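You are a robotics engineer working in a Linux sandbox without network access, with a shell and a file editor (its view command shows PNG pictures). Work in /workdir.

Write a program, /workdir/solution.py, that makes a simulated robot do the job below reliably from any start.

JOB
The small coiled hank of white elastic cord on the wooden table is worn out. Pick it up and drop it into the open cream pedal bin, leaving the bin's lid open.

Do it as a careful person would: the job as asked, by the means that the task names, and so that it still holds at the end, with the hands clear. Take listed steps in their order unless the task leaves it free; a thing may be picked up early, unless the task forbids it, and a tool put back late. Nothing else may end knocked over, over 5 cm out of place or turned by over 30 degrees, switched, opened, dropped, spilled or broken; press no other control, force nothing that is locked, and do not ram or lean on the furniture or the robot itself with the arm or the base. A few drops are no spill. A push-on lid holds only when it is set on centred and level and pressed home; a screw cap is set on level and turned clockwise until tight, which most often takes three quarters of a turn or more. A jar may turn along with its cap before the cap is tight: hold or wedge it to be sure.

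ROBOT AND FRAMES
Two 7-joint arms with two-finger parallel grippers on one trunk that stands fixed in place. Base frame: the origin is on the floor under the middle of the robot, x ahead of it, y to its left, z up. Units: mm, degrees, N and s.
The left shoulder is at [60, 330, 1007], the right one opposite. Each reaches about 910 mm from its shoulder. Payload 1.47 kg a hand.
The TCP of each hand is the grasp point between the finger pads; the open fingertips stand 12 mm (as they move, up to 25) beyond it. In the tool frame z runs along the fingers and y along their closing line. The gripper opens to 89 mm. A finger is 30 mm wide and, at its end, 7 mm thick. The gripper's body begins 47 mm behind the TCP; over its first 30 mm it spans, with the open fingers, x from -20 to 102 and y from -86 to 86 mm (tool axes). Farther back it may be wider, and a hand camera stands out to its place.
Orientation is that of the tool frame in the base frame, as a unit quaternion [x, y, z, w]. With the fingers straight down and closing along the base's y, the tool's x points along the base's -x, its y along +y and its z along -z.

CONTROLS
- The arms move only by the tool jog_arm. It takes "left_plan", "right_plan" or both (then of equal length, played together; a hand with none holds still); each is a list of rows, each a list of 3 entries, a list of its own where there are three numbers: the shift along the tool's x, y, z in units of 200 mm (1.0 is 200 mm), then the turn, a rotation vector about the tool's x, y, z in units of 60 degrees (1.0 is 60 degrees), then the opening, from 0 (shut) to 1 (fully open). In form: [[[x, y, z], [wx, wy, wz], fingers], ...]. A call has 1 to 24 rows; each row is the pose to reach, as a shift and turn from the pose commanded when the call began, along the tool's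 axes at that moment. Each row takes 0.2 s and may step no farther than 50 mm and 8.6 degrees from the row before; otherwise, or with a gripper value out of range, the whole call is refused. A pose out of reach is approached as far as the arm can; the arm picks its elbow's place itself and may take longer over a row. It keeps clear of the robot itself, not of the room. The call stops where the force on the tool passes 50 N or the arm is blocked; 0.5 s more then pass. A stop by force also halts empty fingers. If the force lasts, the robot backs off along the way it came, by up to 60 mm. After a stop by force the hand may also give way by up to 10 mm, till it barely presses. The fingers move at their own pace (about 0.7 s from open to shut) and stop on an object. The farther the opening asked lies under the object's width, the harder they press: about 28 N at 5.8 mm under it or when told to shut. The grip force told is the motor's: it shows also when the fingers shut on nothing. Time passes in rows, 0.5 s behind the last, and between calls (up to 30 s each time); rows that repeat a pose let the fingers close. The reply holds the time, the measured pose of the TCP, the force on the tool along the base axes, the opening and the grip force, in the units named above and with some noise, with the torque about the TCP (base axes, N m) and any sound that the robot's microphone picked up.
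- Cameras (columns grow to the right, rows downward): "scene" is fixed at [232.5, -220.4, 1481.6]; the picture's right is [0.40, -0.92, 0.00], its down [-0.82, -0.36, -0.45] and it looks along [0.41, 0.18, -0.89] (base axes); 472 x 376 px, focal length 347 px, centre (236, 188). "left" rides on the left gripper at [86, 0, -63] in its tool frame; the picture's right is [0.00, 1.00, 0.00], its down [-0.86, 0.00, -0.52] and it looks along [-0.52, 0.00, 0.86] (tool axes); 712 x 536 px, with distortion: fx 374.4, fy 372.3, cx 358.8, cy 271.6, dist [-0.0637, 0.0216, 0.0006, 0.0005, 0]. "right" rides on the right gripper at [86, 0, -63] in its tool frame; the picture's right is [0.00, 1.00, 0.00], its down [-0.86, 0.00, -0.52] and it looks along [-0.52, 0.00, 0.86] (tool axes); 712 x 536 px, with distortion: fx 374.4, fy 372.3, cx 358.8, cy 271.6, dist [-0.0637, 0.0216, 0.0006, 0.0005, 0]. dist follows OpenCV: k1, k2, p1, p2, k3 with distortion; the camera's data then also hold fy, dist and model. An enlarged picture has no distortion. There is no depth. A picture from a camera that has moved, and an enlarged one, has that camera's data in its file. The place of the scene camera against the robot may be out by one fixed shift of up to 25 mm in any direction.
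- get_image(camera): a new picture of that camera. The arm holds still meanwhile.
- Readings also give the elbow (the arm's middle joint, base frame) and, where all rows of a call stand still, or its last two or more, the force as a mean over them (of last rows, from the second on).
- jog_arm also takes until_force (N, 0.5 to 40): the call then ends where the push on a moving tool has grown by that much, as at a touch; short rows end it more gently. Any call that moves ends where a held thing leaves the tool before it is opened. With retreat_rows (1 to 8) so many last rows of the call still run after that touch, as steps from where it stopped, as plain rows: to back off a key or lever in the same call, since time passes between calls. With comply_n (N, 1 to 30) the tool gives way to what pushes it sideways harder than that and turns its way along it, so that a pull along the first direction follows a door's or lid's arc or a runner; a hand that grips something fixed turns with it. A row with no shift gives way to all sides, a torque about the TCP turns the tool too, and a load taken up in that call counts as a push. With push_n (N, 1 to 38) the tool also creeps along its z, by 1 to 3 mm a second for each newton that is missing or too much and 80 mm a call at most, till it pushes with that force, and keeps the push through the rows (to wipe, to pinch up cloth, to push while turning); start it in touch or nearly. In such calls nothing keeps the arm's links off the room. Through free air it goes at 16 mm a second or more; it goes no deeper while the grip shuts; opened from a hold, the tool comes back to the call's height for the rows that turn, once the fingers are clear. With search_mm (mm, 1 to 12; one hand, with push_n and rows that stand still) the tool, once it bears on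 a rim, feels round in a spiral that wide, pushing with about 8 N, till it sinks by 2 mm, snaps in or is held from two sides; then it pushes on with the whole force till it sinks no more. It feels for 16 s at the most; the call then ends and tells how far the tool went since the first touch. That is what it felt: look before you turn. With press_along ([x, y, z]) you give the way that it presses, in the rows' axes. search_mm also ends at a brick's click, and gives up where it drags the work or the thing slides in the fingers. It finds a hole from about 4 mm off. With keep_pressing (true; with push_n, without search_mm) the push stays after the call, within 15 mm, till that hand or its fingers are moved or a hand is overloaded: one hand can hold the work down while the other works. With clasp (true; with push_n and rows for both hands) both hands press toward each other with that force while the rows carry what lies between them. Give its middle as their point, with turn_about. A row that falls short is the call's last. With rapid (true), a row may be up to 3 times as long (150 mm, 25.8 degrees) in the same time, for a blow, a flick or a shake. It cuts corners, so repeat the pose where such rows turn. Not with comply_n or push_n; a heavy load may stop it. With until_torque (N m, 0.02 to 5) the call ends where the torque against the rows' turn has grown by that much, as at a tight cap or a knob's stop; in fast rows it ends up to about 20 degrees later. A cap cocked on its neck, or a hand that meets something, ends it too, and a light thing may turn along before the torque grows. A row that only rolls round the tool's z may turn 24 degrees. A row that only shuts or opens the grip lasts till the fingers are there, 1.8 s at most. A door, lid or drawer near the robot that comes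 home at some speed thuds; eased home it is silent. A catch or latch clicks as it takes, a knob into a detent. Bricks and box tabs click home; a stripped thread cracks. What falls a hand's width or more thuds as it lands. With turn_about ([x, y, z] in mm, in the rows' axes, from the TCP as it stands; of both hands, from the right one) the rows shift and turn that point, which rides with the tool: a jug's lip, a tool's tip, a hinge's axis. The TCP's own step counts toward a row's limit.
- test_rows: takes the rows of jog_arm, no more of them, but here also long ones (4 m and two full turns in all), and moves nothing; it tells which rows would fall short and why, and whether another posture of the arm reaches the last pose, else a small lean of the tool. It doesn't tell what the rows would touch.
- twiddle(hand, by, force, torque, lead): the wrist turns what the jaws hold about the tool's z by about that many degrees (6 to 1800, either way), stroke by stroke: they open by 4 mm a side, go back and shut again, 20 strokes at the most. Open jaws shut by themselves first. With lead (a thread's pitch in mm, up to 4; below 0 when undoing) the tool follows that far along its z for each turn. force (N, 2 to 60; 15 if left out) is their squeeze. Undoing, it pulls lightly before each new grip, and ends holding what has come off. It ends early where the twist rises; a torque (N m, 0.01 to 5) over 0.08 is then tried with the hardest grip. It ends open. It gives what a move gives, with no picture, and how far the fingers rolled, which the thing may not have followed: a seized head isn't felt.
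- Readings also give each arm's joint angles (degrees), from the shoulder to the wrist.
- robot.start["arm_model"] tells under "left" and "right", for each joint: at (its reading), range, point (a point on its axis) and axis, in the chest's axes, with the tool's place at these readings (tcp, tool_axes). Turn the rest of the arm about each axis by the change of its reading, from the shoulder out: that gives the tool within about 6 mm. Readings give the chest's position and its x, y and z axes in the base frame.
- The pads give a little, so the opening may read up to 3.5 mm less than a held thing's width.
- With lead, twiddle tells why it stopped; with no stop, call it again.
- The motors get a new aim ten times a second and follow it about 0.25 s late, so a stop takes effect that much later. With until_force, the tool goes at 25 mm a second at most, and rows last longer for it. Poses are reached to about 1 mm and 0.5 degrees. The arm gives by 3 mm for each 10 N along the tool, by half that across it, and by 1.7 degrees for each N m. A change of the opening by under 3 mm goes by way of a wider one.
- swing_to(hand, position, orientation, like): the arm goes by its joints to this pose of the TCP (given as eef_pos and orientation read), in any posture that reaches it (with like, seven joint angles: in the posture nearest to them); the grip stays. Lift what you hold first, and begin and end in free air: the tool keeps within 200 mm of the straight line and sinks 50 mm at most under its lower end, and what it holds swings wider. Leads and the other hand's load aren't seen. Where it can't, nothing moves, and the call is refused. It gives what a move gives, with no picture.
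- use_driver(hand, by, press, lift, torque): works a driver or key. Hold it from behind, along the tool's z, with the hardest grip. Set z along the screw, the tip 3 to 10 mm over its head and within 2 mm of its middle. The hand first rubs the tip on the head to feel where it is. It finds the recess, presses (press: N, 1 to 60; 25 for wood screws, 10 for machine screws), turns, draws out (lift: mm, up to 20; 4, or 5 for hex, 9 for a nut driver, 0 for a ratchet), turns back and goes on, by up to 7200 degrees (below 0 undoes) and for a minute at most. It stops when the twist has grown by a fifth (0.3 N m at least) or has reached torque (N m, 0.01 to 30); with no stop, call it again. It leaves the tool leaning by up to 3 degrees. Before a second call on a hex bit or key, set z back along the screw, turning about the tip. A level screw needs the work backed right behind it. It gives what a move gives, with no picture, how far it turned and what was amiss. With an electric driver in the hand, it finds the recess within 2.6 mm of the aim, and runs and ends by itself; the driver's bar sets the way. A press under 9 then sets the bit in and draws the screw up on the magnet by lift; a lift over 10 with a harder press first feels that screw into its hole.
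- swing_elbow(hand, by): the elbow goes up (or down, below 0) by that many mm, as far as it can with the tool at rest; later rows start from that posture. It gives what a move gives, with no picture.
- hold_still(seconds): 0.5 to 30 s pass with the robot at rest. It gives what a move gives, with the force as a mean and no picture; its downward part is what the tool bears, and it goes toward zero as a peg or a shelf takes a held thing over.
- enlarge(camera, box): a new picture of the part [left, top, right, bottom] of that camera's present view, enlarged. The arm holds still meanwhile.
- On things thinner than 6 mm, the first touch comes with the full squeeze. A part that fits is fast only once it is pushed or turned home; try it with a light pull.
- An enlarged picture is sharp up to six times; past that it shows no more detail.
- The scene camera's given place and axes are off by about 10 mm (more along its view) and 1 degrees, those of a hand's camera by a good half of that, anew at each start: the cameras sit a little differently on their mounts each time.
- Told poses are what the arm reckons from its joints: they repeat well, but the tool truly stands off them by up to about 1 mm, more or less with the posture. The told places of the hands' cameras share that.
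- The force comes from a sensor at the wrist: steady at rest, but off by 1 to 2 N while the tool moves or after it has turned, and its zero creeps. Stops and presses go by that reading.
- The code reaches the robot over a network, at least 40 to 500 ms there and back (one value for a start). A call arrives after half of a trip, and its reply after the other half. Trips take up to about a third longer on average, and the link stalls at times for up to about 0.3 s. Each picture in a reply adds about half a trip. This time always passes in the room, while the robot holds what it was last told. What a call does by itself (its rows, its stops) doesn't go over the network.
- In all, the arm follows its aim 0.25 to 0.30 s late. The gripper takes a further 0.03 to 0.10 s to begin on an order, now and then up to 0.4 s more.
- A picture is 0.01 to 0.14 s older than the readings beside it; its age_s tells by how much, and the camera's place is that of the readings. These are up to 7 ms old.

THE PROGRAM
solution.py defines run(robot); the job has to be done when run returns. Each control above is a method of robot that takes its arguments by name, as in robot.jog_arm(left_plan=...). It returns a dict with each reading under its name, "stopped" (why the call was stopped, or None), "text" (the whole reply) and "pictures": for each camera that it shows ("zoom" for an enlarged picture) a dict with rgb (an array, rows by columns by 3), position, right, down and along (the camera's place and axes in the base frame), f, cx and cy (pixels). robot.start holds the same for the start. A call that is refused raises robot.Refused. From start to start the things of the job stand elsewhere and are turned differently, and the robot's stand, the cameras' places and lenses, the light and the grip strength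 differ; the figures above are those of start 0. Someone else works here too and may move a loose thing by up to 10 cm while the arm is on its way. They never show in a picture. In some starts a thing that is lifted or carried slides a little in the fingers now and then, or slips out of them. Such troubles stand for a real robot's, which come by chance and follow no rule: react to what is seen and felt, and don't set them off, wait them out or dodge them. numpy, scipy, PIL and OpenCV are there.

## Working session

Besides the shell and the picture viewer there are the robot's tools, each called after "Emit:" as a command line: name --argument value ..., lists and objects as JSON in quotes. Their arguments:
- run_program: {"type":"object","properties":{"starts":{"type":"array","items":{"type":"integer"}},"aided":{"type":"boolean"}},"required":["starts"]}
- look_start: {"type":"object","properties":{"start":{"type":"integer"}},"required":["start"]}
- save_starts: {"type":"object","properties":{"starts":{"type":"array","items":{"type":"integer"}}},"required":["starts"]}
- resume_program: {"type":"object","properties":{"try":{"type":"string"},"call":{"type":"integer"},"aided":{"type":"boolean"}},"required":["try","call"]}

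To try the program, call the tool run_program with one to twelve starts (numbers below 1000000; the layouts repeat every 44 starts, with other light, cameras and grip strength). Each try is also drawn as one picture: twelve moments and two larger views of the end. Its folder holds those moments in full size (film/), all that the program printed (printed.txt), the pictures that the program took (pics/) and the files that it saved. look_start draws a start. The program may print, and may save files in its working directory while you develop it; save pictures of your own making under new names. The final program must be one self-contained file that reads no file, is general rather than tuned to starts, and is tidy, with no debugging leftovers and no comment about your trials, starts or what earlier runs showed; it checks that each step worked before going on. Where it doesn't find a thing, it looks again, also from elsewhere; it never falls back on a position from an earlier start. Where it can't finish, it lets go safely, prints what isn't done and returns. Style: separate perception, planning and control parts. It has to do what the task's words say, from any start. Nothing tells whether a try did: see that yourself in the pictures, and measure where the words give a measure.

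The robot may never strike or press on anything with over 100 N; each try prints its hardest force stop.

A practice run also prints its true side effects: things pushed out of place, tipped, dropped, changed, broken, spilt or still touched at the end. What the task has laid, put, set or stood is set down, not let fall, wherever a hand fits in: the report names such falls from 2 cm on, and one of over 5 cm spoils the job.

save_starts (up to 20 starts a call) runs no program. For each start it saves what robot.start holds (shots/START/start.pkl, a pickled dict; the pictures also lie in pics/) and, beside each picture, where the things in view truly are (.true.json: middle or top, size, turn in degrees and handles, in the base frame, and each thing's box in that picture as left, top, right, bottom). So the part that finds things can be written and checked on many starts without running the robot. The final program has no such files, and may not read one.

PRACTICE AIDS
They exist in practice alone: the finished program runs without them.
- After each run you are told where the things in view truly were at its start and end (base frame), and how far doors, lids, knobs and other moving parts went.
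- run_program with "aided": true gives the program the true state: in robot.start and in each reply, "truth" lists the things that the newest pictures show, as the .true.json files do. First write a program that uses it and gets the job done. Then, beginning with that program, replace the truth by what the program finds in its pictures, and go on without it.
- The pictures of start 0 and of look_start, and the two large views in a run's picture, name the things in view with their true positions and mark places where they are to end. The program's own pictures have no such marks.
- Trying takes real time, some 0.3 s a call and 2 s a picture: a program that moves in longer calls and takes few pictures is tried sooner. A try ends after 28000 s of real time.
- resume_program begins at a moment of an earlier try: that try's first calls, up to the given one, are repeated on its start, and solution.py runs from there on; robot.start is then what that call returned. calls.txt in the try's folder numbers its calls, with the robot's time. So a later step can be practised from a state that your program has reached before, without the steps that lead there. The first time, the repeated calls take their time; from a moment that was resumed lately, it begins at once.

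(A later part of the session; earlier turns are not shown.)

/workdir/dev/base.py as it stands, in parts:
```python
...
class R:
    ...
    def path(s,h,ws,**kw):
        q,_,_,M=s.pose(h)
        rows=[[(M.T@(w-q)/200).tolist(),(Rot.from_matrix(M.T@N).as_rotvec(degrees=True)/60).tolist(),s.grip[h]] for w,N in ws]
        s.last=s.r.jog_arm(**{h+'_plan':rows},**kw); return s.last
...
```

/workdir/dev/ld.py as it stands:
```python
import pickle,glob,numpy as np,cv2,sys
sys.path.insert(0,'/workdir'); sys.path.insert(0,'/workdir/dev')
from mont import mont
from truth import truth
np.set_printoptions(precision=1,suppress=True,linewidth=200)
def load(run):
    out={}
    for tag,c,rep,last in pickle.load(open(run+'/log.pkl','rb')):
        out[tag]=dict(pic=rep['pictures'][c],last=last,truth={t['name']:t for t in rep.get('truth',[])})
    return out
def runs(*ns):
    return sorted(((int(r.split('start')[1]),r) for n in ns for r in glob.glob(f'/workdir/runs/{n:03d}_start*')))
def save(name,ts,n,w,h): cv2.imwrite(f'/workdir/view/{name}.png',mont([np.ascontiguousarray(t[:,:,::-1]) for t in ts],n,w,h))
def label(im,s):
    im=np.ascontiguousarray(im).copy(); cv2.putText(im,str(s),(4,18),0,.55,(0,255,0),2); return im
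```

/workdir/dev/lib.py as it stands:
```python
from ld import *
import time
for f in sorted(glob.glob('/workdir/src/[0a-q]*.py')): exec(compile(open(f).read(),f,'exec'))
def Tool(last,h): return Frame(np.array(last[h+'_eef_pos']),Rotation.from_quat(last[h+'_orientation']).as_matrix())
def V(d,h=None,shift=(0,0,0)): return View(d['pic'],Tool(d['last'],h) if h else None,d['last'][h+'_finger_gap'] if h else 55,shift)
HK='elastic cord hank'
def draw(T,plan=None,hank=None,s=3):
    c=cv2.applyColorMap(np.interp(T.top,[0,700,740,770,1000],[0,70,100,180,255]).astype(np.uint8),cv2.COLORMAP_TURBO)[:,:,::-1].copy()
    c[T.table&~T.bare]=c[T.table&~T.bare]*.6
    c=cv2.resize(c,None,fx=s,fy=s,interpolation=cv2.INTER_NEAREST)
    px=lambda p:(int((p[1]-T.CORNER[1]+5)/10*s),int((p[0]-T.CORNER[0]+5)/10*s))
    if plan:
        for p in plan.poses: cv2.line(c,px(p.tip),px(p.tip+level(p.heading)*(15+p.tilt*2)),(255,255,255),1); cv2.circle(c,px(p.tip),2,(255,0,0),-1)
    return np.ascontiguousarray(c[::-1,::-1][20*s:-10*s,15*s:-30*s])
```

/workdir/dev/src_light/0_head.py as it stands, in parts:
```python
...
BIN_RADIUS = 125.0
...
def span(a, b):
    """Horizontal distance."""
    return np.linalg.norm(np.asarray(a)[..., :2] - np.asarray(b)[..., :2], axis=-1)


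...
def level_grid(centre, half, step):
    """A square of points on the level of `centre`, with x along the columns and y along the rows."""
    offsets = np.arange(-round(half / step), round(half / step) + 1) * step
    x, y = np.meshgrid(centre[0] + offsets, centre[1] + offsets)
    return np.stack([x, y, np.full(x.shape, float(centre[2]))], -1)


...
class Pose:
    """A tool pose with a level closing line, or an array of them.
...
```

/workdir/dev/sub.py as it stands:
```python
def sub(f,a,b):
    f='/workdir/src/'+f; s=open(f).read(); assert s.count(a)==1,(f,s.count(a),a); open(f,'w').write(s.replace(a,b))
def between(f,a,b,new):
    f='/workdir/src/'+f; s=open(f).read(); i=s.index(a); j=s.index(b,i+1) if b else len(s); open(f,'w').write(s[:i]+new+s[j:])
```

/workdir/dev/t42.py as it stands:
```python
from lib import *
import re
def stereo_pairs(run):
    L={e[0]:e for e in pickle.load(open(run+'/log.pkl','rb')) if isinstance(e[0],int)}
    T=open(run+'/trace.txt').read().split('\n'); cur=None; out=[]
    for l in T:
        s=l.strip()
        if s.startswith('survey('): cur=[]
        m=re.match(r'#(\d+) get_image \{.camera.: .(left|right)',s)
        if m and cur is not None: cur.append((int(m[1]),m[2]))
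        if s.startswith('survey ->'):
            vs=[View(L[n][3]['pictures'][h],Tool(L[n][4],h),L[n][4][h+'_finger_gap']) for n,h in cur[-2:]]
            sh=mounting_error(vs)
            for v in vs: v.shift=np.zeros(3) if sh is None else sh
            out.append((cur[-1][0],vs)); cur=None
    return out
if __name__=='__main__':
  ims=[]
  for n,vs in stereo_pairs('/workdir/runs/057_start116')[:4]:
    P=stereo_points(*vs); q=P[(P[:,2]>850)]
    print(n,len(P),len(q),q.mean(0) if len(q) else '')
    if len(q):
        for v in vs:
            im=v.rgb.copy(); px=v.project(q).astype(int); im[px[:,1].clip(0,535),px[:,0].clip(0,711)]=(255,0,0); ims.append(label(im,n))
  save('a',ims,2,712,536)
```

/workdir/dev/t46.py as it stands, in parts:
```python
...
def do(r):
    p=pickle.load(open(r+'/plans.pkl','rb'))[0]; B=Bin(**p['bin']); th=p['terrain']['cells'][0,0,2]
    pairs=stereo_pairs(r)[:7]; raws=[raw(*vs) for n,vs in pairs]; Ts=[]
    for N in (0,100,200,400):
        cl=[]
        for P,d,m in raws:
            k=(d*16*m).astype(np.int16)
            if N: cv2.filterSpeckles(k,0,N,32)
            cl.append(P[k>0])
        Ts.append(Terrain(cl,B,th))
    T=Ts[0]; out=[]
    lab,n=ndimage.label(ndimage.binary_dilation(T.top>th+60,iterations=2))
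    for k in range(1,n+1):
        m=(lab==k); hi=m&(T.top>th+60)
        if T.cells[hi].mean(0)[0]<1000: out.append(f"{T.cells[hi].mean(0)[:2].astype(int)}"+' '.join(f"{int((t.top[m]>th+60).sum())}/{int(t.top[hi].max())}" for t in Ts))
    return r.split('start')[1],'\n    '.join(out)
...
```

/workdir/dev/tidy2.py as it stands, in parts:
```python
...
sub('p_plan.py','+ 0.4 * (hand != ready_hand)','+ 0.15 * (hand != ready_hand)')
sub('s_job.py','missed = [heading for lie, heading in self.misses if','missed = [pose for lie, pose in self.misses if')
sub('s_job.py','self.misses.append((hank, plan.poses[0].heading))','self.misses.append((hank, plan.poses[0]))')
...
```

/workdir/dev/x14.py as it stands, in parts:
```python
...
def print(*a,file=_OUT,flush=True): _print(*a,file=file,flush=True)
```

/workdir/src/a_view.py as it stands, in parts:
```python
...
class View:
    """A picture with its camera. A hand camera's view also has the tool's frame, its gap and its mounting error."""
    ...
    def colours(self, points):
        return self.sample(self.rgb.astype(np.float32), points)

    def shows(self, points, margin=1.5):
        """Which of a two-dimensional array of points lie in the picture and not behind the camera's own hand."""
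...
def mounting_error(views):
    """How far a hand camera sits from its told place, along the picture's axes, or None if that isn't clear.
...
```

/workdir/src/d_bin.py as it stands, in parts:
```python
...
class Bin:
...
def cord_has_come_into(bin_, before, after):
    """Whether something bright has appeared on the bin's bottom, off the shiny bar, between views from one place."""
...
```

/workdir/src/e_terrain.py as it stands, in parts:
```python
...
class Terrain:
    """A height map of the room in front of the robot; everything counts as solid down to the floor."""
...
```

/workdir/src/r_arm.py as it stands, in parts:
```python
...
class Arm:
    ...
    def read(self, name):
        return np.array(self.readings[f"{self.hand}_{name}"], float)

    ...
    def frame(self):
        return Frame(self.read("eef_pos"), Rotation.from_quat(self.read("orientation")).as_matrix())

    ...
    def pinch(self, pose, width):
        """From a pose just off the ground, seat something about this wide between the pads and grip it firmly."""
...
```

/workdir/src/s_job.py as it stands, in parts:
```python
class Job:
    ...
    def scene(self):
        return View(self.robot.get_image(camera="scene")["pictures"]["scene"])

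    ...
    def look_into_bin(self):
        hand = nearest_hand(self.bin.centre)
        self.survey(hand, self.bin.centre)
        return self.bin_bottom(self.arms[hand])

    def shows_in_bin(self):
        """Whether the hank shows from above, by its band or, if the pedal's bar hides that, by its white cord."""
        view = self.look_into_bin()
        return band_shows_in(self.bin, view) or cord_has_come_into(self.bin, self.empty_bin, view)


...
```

```bash
cd /workdir && cat dev/t44.py | head -40; cat dev/t43.py | head -30; cat > dev/t50.py <<'E'
from lib import *
L=pickle.load(open('/workdir/runs/063_start150/log.pkl','rb'))
Z=[View(rep['pictures']['zoom']) for n,name,k,rep,last in L if n in (22,190)]
b=Bin(np.array([402.,88,345]),102.)
grid=level_grid(b.bottom,BIN_RADIUS,.5)
old,new=(cv2.GaussianBlur(np.log(v.colours(grid).mean(2)+8),(0,0),1.) for v in Z)
w=cv2.dilate(old,np.ones((5,5))); dull=w<np.median(old)+.4; gain=new-w-np.median(new-old); inside=span(grid,b.bottom)<120
m=inside&dull&(gain>.2); print(m.sum())
g=lambda v:(255*(v.colours(grid)/255)**.5).astype(np.uint8)
c=g(Z[1]).copy(); c[m]=(255,0,0)
save('t',[g(Z[0]),g(Z[1]),c],3,500,500)
E
python dev/t50.py
```

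```text
from t42 import *
from multiprocessing import Pool
def do(r):
    ims=[]; seen=set()
    for n,vs in stereo_pairs(r)[:5]:
        v=vs[1]; key=tuple(np.round(v.tool.inverse.carry(v.frame.origin)))
        if key in seen: continue
        seen.add(key)
        u,w=np.meshgrid(np.arange(712.),np.arange(536.))
        x=(u-v.centre[0])/v.focal[0]; y=(w-v.centre[1])/v.focal[1]; x0,y0=x,y
        for _ in range(6): r2=x*x+y*y; g=1+v.dist[0]*r2+v.dist[1]*r2*r2; x,y=x0/g,y0/g
        P=v.origin+np.dstack([x,y,np.ones_like(x)])@v.axes*300
        m=v.shows(P,3); im=v.rgb.copy(); im[~m]=im[~m]*.6+np.array([100,0,0])
        pal=v.project(v.tool.carry([(x, y, -44) for x in (0, 25) for y in (-55, 55)]))
        ims.append((label(im[200:],r.split('start')[1]),m.mean(),pal.min()))
    return ims
with Pool(2) as p: R=sum(p.map(do,[r for _,r in runs(56,57)]),[])
print(sorted(round(r[1],2) for r in R), min(r[2] for r in R))
R.sort(key=lambda r:r[1])
save('a',[r[0] for r in R[:12]],4,450,212)
from t42 import *
from multiprocessing import Pool
def do(r):
    out=[]; seen=set()
    for n,vs in stereo_pairs(r)[:5]:
        v=vs[1]; g=np.min([u.rgb.mean(2) for u in vs],0)
        col=cv2.GaussianBlur(np.log(g+10),(0,0),1.5)
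        d=np.minimum(col[6:]-col[:-6],1)[:,180:540].mean(1); row=400+int(d[400:].argmax())+3
        if d[400:].max()<.4: continue
        y=(row-v.centre[1])/v.focal[1]; y0=y
        for _ in range(5): y=y0/(1+v.dist[0]*y*y+v.dist[1]*y**4)
        ray=v.axes.T@[0,y,1]; Ti=v.tool.inverse
        out.append((Ti.carry(v.origin),Ti.axes@ray,row,v.shift))
    return out
with Pool(2) as p: R=sum(p.map(do,[r for _,r in runs(56,57)]),[])
O=np.array([r[0][[0,2]] for r in R]); D=np.array([r[1][[0,2]] for r in R]); N=np.c_[-D[:,1],D[:,0]]; N/=np.linalg.norm(N,axis=1)[:,None]
w=np.ones(len(R),bool)
for _ in range(4):
    x=np.linalg.lstsq(N[w],(N*O).sum(1)[w],rcond=None)[0]; e=N@x-(N*O).sum(1); w=np.abs(e)<3
print(len(R),x,np.sort(e).round(1)); print(sorted(r[2] for r in R))
0
```

View /workdir/view/t.png

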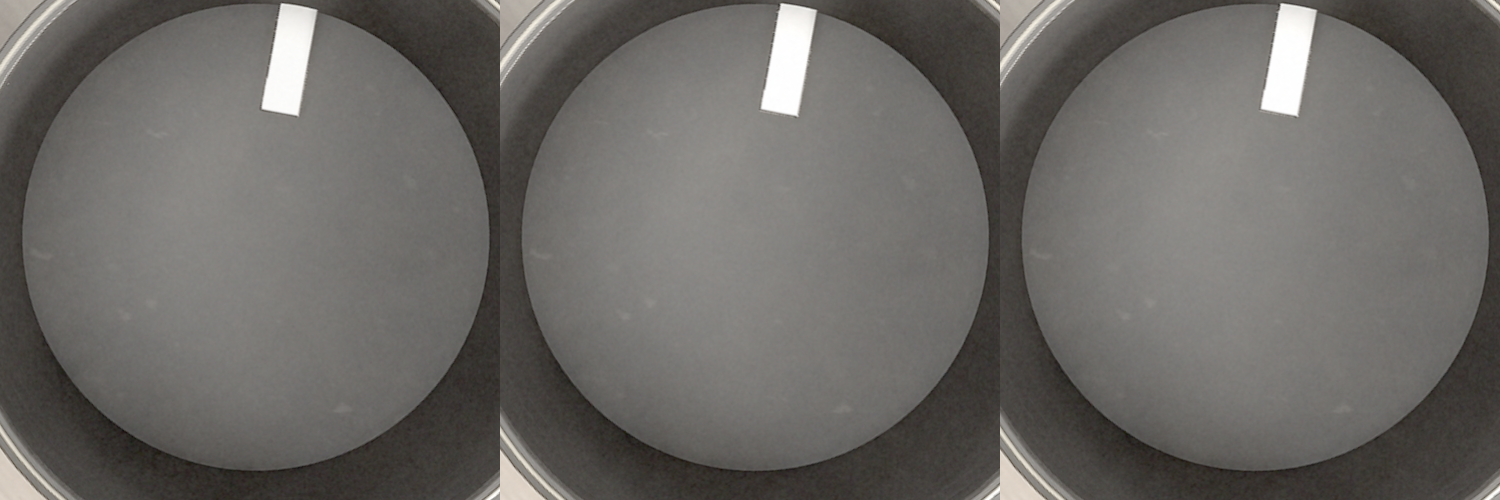

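```bash
cd /workdir && cat > dev/t51.py <<'E'
from lib import *
def bin_views(r):
    L=pickle.load(open(r+'/log.pkl','rb')); fv={'left':[],'right':[]}; sh={'left':np.zeros(3),'right':np.zeros(3)}; out=[]; lastv={}
    for n,name,k,rep,last in L:
        h=k['camera']
        if h=='scene': continue
        if name=='get_image':
            v=View(rep['pictures'][h],Tool(last,h),last[h+'_finger_gap'])
            if abs(v.gap-55)<1:
                fv[h]=fv[h][-2:]+[v]; s=mounting_error(fv[h]); sh[h]=sh[h] if s is None else s
            v.shift=sh[h]; lastv[h]=v
        else: v=lastv[h]; out.append((n,h,View(rep['pictures']['zoom'],v.tool,v.gap,v.shift)))
    return out
if __name__=='__main__':
    B=bin_views('/workdir/runs/063_start150'); b=Bin(np.array([402.,88,345]),102.)
    for n,h,v in B: print(n,h,v.shift,v.frame.origin)
    print(cord_has_come_into(b,B[0][2],B[-1][2])); B[0][2].shift=B[-1][2].shift; print(cord_has_come_into(b,B[0][2],B[-1][2]))
E
python dev/t51.py; grep -l "cord_has" runs/05[3-9]*/trace.txt runs/06*/trace.txt | tr '\n' ' '
```

```text
22 left [ 0.9 -1.7  4.6] [ 368.2   73.9 1194.8]
190 left [-1.9 -0.1 14.1] [ 368.9   74.7 1194.5]
True
False
runs/053_start0/trace.txt runs/053_start101/trace.txt runs/053_start89/trace.txt runs/054_start21/trace.txt runs/056_start103/trace.txt runs/057_start110/trace.txt runs/057_start113/trace.txt runs/057_start116/trace.txt runs/058_start136/trace.txt runs/061_start101/trace.txt runs/063_start150/trace.txt 
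```

```bash
cd /workdir && python - <<'E'
import sys; sys.path.insert(0,'dev')
from sub import *
sub('s_job.py','''        view = self.look_into_bin()
        return band''','''        view = self.look_into_bin()
        self.empty_bin.shift = view.shift
        return band''')
E
cat > dev/t52.py <<'E'
from t51 import *
import re
from multiprocessing import Pool
def do(r):
    tr=open(r+'/trace.txt').read(); out=[]
    m=re.findall(r'#(\d+) enlarge[^\n]*\n\s*band_shows_in\(Bin\(\[([^]]*)\][^\n]*\n\s*cord_has',tr)
    B={n:(h,v) for n,h,v in bin_views(r)}
    for n,c in m:
        n=int(n); h,v=B[n]; b=Bin(np.array(c.split(),float))
        first=[u for k,(g,u) in B.items() if k<n and g==h and np.linalg.norm(u.frame.origin-v.frame.origin)<15][0]
        first.shift=v.shift
        grid=level_grid(b.bottom,BIN_RADIUS,.5)
        old,new=(cv2.GaussianBlur(np.log(u.colours(grid).mean(2)+8),(0,0),1.) for u in (first,v))
        w=cv2.dilate(old,np.ones((5,5))); inside=(span(grid,b.bottom)<120)&first.shows(grid)&v.shows(grid)
        out.append(int((inside&(w<np.median(old)+.4)&(new-w-np.median(new-old)>.2)).sum()))
    return r.split('/')[-1],out
R=[f[:-10] for f in glob.glob('/workdir/runs/0[56]*/trace.txt') if 'cord_has' in open(f).read() and not re.search('054|061',f)]
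with Pool(2) as p:
    for x in p.map(do,sorted(R)): print(x)
E
cd dev && python t52.py
```

```text
multiprocessing.pool.RemoteTraceback: 
"""
Traceback (most recent call last):
  File "/workdir/dev/t52.py", line 10, in do
    first=[u for k,(g,u) in B.items() if k<n and g==h and np.linalg.norm(u.frame.origin-v.frame.origin)<15][0]
          ~~~~~~~~~~~~~~~~~~~~~~~~~~~~~~~~~~~~~~~~~~~~~~~~~~~~~~~~~~~~~~~~~~~~~~~~~~~~~~~~~~~~~~~~~~~~~~~~~^^^
IndexError: list index out of range
"""

The above exception was the direct cause of the following exception:

Traceback (most recent call last):
  File "/workdir/dev/t52.py", line 19, in <module>
    for x in p.map(do,sorted(R)): print(x)
             ~~~~~^^^^^^^^^^^^^^
IndexError: list index out of range
```

```bash
cd /workdir/dev && python - <<'E'
s=open('t52.py').read()
s=s.replace("first=[u for k,(g,u) in B.items() if k<n and g==h and np.linalg.norm(u.frame.origin-v.frame.origin)<15][0]","k0=min(B); first=B[k0][1]; out.append(f'{B[k0][0][0]}{h[0]} d{np.linalg.norm(first.frame.origin-v.frame.origin):.0f}')")
open('t52.py','w').write(s)
E
python t52.py
```

```text
('052_start89', ['rr d0', 0])
('053_start0', ['rr d2', 0])
('053_start101', ['rr d2', 0])
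('053_start89', ['rr d1', 0])
('056_start103', ['rr d1', 0])
('057_start110', ['rr d1', 121, 'rr d1', 107])
('057_start113', ['ll d1', 0])
('057_start116', ['ll d1', 0])
('058_start136', ['rr d0', 0])
('063_start150', ['ll d1', 0])
```

```bash
cd /workdir && cat > dev/t53.py <<'E'
import re,glob,numpy as np,collections
tot=collections.defaultdict(lambda:[0,0,0.,0.]); nst=0; nslip=0
for r in sorted(glob.glob('/workdir/runs/05[678]_*')+glob.glob('/workdir/runs/06[3-9]_*')):
    L=open(r+'/trace.txt').read().split('\n'); held=False; ev=[]; p0=t0=None
    for i,l in enumerate(L):
        s=l.strip()
        m=re.match(r'#\d+ t(\S+) (\w+) \w+ n(\d+) \[([^]]*)\] ask (\S+) gap (\S+) gf (\S+)',s)
        if s.startswith('pinch(') and s.endswith('True'): held=True; first=True
        if m:
            t=float(m[1]); p=np.array(m[4].split(','),float)
            if held and float(m[5])>50: held=False
            if held and m[2]=='jog_arm':
                lost=float(m[7])<1; d=np.linalg.norm(p-p0)
                kind='dash' if L[i+1].strip().startswith('dash') else 'lift' if first else 'sink' if p[2]<p0[2]-15 else 'carry'
                ev.append((kind,lost,d,int(m[3])*.2+.5)); first=False
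                if lost: held=False
            p0,t0=p,t
    nst+=1
    if any(e[1] for e in ev):
        nslip+=1
    for k,l,d,t in ev: x=tot[k]; x[0]+=1; x[1]+=l; x[2]+=d; x[3]+=t
print(nst,nslip)
for k,x in tot.items(): print(k,'legs',x[0],'lost',x[1],f'{x[2]/1000:.1f} m {x[3]:.0f} s; per m {x[1]/x[2]*1000:.2f} per s {x[1]/x[3]:.3f}')
E
python dev/t53.py
```

```text
48 24
lift legs 97 lost 6 4.4 m 75 s; per m 1.36 per s 0.080
carry legs 82 lost 20 13.0 m 141 s; per m 1.53 per s 0.142
sink legs 61 lost 4 9.6 m 185 s; per m 0.41 per s 0.022
dash legs 48 lost 11 15.8 m 65 s; per m 0.70 per s 0.170
```

```bash
cd /workdir && cat > dev/t54.py <<'E'
import numpy as np, itertools
from scipy.signal import lfilter
rng=np.random.default_rng(0); g=9810; dt=.01; N=60
def traj(rows,start):
    P=np.array([start]+rows+[rows[-1]]*5,float); t=np.arange(0,.2*(len(P)-1),dt)
    A=np.c_[[np.interp(t,np.arange(len(P))*.2,P[:,k]) for k in (0,1)]].T-start
    a=np.exp(-dt/.11)
    for _ in range(2): A=lfilter([1-a],[1,-a],A,axis=0)
    return A+start
def outcome(X,V,gap):
    # X: (n,2) x from table edge, z ; returns p_floor,p_flag
    n=len(X); ang=rng.uniform(0,6.28,(n,N)); sp=rng.uniform(0,300,(n,N))
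    vx=V[:,:1]+sp*np.cos(ang); vy=sp*np.sin(ang); vz=V[:,1:]+0*sp; x=X[:,:1]; z=X[:,1:]
    ft=lambda z,vz,zt:(vz+np.sqrt(np.maximum(vz**2+2*g*(z-zt),0)))/g
    t=ft(z,vz,750); xt=x+vx*t; ont=(xt<0)&(z>750)
    v2=vx*rng.uniform(.5,1,(n,N)); stop=xt+np.sign(v2)*v2**2/(2*.5*g)+rng.uniform(0,1.2,(n,N))*(z-750)*np.cos(rng.uniform(0,6.28,(n,N)))
    stay=ont&(stop<0); ve=np.sqrt(2*.5*g*np.maximum(stop,0))
    t=ft(z,vz,345); L=np.where(ont,ve*.287,x+vx*t); Y=vy*t
    inb=np.hypot(L-gap-125,Y)<115
    pf=np.interp(z,(630,790),(0,.7))
    return (~stay&~inb).mean(1),((~stay&inb)*pf).mean(1)
def design(gap,D,h,knee,step,aimin,zend,even):
    s=np.array([-D,750.+h]); k=np.array([knee,750.+h]); a=np.array([gap+aimin,640.]); e=np.array([gap+125,zend])
    if a[0]<knee+100: a[0]=knee+100
    rows=[]; C=[s,k,a]+[e]*(zend<640)
    if knee<=-D: C.pop(1)
    if even:
        d=np.r_[0,np.cumsum(np.linalg.norm(np.diff(C,axis=0),axis=1))]; u=np.r_[np.arange(step,d[-1],step),d[-1]]
        rows=[list(p) for p in np.c_[np.interp(u,d,np.array(C)[:,0]),np.interp(u,d,np.array(C)[:,1])]]
    else:
        for p,q in zip(C,C[1:]):
            m=int(np.ceil(np.linalg.norm(q-p)/step-1e-6)); rows+=[list(p+(q-p)*(i+1)/m) for i in range(m)]
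    X=traj(rows,s); V=np.gradient(X,dt,axis=0); fl,fg=outcome(X,V,gap); sp=np.linalg.norm(V,axis=1)
    clear=(X[X[:,0]<30,1]-750).min()
    # slow approach from 140 mm inside + dwell
    xa=np.linspace(-140,-D,12); fa=outcome(np.c_[xa,xa*0+750+h],np.c_[xa*0+180,xa*0],gap)[0].mean()*(140-D)
    return np.array([(fl.sum()*dt+fa/180+1.3*fl[:3].mean()),fg.sum()*dt,((fl*sp).sum()*dt+fa),(fg*sp).sum()*dt,clear])
def show(name,*a):
    R=np.array([design(gap,*a) for gap in (20,60,110,160,220)]); m=R.mean(0)
    print(f'{name:34s} time floor {m[0]:.3f} flag {m[1]:.3f} sum {m[0]+m[1]:.3f} | dist floor {m[2]:.0f} flag {m[3]:.0f} sum {m[2]+m[3]:.0f} | clear {R[:,4].min():.0f}')
if __name__=='__main__':
    show('now',100,45,32,122,125,640,True)
    for D,h,knee in ((100,45,48),(100,30,48),(70,30,60),(70,45,30),(70,45,78),(100,20,80),(130,45,18)):
        for aimin,zend in ((125,640),(125,560),(60,560)):
            show(f'D{D} h{h} k{knee} in{aimin} z{zend}',D,h,knee,148,aimin,zend,True)
E
python dev/t54.py
```

```text
now                                time floor 0.118 flag 0.256 sum 0.374 | dist floor 57 flag 104 sum 162 | clear 10
D100 h45 k48 in125 z640            time floor 0.087 flag 0.260 sum 0.347 | dist floor 47 flag 118 sum 165 | clear 15
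D100 h45 k48 in125 z560            time floor 0.085 flag 0.187 sum 0.273 | dist floor 46 flag 111 sum 157 | clear 15
D100 h45 k48 in60 z560             time floor 0.101 flag 0.162 sum 0.262 | dist floor 55 flag 95 sum 149 | clear 15
D100 h30 k48 in125 z640            time floor 0.078 flag 0.233 sum 0.311 | dist floor 43 flag 104 sum 147 | clear 4
D100 h30 k48 in125 z560            time floor 0.080 flag 0.161 sum 0.240 | dist floor 44 flag 96 sum 140 | clear 4
D100 h30 k48 in60 z560             time floor 0.090 flag 0.138 sum 0.227 | dist floor 50 flag 81 sum 131 | clear 4
D70 h30 k60 in125 z640             time floor 0.086 flag 0.233 sum 0.319 | dist floor 43 flag 100 sum 142 | clear 8
D70 h30 k60 in125 z560             time floor 0.084 flag 0.163 sum 0.246 | dist floor 42 flag 93 sum 135 | clear 8
D70 h30 k60 in60 z560              time floor 0.096 flag 0.140 sum 0.236 | dist floor 48 flag 79 sum 127 | clear 8
D70 h45 k30 in125 z640             time floor 0.098 flag 0.232 sum 0.331 | dist floor 46 flag 101 sum 147 | clear 3
D70 h45 k30 in125 z560             time floor 0.098 flag 0.163 sum 0.261 | dist floor 46 flag 94 sum 140 | clear 2
D70 h45 k30 in60 z560              time floor 0.112 flag 0.132 sum 0.244 | dist floor 53 flag 75 sum 128 | clear -3
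D70 h45 k78 in125 z640             time floor 0.100 flag 0.282 sum 0.382 | dist floor 46 flag 124 sum 170 | clear 34
D70 h45 k78 in125 z560             time floor 0.097 flag 0.207 sum 0.304 | dist floor 46 flag 117 sum 163 | clear 34
D70 h45 k78 in60 z560              time floor 0.110 flag 0.186 sum 0.296 | dist floor 52 flag 103 sum 155 | clear 34
D100 h20 k80 in125 z640            time floor 0.072 flag 0.225 sum 0.297 | dist floor 40 flag 99 sum 139 | clear 0
D100 h20 k80 in125 z560            time floor 0.072 flag 0.153 sum 0.225 | dist floor 40 flag 91 sum 131 | clear 0
D100 h20 k80 in60 z560             time floor 0.081 flag 0.134 sum 0.215 | dist floor 45 flag 79 sum 124 | clear 0
D130 h45 k18 in125 z640            time floor 0.082 flag 0.241 sum 0.322 | dist floor 48 flag 112 sum 160 | clear 1
D130 h45 k18 in125 z560            time floor 0.081 flag 0.167 sum 0.248 | dist floor 48 flag 104 sum 151 | clear 0
D130 h45 k18 in60 z560             time floor 0.097 flag 0.134 sum 0.231 | dist floor 57 flag 82 sum 139 | clear -8
```

```bash
cd /workdir && cat > dev/t55.py <<'E'
import t54,numpy as np
from t54 import *
def design(gap,D,h,knee,step,zend):
    s=np.array([-D,750.+h]); C=np.array([s,[knee,750.+h],[gap+125,zend]])
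    d=np.r_[0,np.cumsum(np.linalg.norm(np.diff(C,axis=0),axis=1))]; u=np.r_[np.arange(step,d[-1],step),d[-1]]
    X=traj([list(p) for p in np.c_[np.interp(u,d,C[:,0]),np.interp(u,d,C[:,1])]],s); V=np.gradient(X,dt,axis=0); fl,fg=outcome(X,V,gap); sp=np.linalg.norm(V,axis=1)
    xa=np.linspace(-140,-D,12); fa=outcome(np.c_[xa,xa*0+750+h],np.c_[xa*0+180,xa*0],gap)[0].mean()*(140-D)
    return np.array([(fl.sum()*dt+fa/180+1.3*fl[:3].mean()),fg.sum()*dt,((fl*sp).sum()*dt+fa),(fg*sp).sum()*dt,(X[X[:,0]<30,1]-750).min()])
t54.design=design
for knee in (48,65):
  for z in (640,600,560,520): show(f'k{knee} z{z}',100,45,knee,148,z)
for z in (640,560): print(z,np.array([design(gap,100,45,55,148,z) for gap in (20,60,110,160,220)]).round(2))
E
cd dev; python t55.py
```

```text
k48 z640                           time floor 0.086 flag 0.260 sum 0.346 | dist floor 46 flag 118 sum 164 | clear 15
k48 z600                           time floor 0.097 flag 0.176 sum 0.273 | dist floor 53 flag 100 sum 153 | clear 9
k48 z560                           time floor 0.107 flag 0.152 sum 0.260 | dist floor 58 flag 88 sum 146 | clear 8
k48 z520                           time floor 0.119 flag 0.137 sum 0.256 | dist floor 65 flag 79 sum 144 | clear 4
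k65 z640                           time floor 0.086 flag 0.267 sum 0.353 | dist floor 46 flag 121 sum 167 | clear 17
k65 z600                           time floor 0.097 flag 0.185 sum 0.282 | dist floor 52 flag 104 sum 156 | clear 13
k65 z560                           time floor 0.105 flag 0.161 sum 0.266 | dist floor 56 flag 92 sum 149 | clear 12
k65 z520                           time floor 0.117 flag 0.145 sum 0.262 | dist floor 63 flag 82 sum 146 | clear 11
640 [[0.0000e+00 2.9000e-01 9.5000e-01 1.1589e+02 1.5710e+01]
 [1.0000e-02 3.0000e-01 5.0700e+00 1.2752e+02 2.1900e+01]
 [6.0000e-02 2.8000e-01 2.9080e+01 1.2798e+02 2.7630e+01]
 [1.4000e-01 2.3000e-01 7.3330e+01 1.1758e+02 3.0130e+01]
 [2.3000e-01 2.2000e-01 1.2690e+02 1.0569e+02 3.2450e+01]]
560 [[0.0000e+00 2.0000e-01 8.7000e-01 1.0494e+02 9.7100e+00]
 [2.0000e-02 2.0000e-01 8.6100e+00 1.0876e+02 1.5360e+01]
 [8.0000e-02 1.7000e-01 4.0430e+01 9.8610e+01 2.1070e+01]
 [1.7000e-01 1.2000e-01 9.0440e+01 7.7030e+01 2.3460e+01]
 [2.7000e-01 8.0000e-02 1.5199e+02 5.6190e+01 2.8240e+01]]
```

```bash
cd /workdir && cat > dev/t56.py <<'E'
from lib import *
from scipy.signal import lfilter
import re
def terr(p):
    T=Terrain.__new__(Terrain); T.__dict__.update(p['terrain']); T.bin=Bin(**p['bin']); T._sphere_floors={}; return T
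def smooth(rows):
    P=np.array([[*q.tip,q.heading,q.tilt] for q in rows+[rows[-1]]*4]); t=np.arange(0,.2*(len(P)-1),.01)
    A=np.c_[[np.interp(t,np.arange(len(P))*.2,P[:,k]) for k in range(5)]].T-P[0]; a=np.exp(-.01/.11)
    for _ in range(2): A=lfilter([1-a],[1,-a],A,axis=0)
    A+=P[0]; return Pose(A[:,:3],A[:,3],A[:,4])
# the hand as points: fingertips, palm, camera
TIP=[(x,y,0) for x in (-15,15) for y in (-20,20)]
BODY=[(x,y,-72) for x in (-20,40,102) for y in (-60,0,60)]+[(x,y,-45) for x in (-15,15) for y in (-50,50)]
def clearance(S,T):
    solid=T.cells[T.top>700].copy(); solid[:,2]=T.top[T.top>700]; tree=cKDTree(solid[:,:2]); out=[]
    for pts in (TIP,BODY):
        W=(S.tip[:,None]+np.einsum('nij,kj->nki',S.axes,np.array(pts,float))).reshape(-1,3)
        d,i=tree.query(W[:,:2]); d=(d-5).clip(0); dz=W[:,2]-solid[i,2]
        out.append(np.where(d>0,np.hypot(d,dz.clip(0)),dz).min())
    return out
if __name__=='__main__':
  R=[]
  for st,r in runs(56,57,58,63):
    tr=open(r+'/trace.txt').read()
    if not re.search(r'dash\(.*True',tr): continue
    p=pickle.load(open(r+'/plans.pkl','rb'))[-1]; T=terr(p); P=[Pose(**q) for q in p['poses']]
    b=next(i for i,q in enumerate(P) if span(q.tip,P[-1].tip)<1); n=int(re.findall(r'dash\(\w+, \[(\d+):',tr)[-1]); D=P[b-n+1:b+1]
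    R.append((*np.round(clearance(smooth([D[0],*D[3:-1:3],D[-1]]),T)).astype(int).tolist(),st))
  print(sorted(R))
E
cd dev; python t56.py
```

```text
[(-22, 6, 101), (1, 9, 140), (1, 30, 153), (4, 19, 107), (5, 1, 113), (7, -22, 115), (9, 21, 21), (9, 21, 142), (9, 44, 135), (11, 5, 134), (11, 17, 155), (11, 35, 109), (13, 32, 111), (15, 25, 3), (15, 46, 139), (16, 38, 151), (17, 41, 132), (17, 41, 141), (19, 39, 110), (21, 42, 106), (22, 50, 149), (22, 53, 117), (23, 51, 108), (23, 56, 15), (26, 24, 110), (26, 49, 114), (26, 61, 133), (26, 63, 147), (28, 58, 144), (28, 59, 89), (29, 64, 154), (30, 61, 146), (31, 61, 143), (33, 1, 112), (33, 57, 0), (34, 40, 105), (40, 32, 148)]
```

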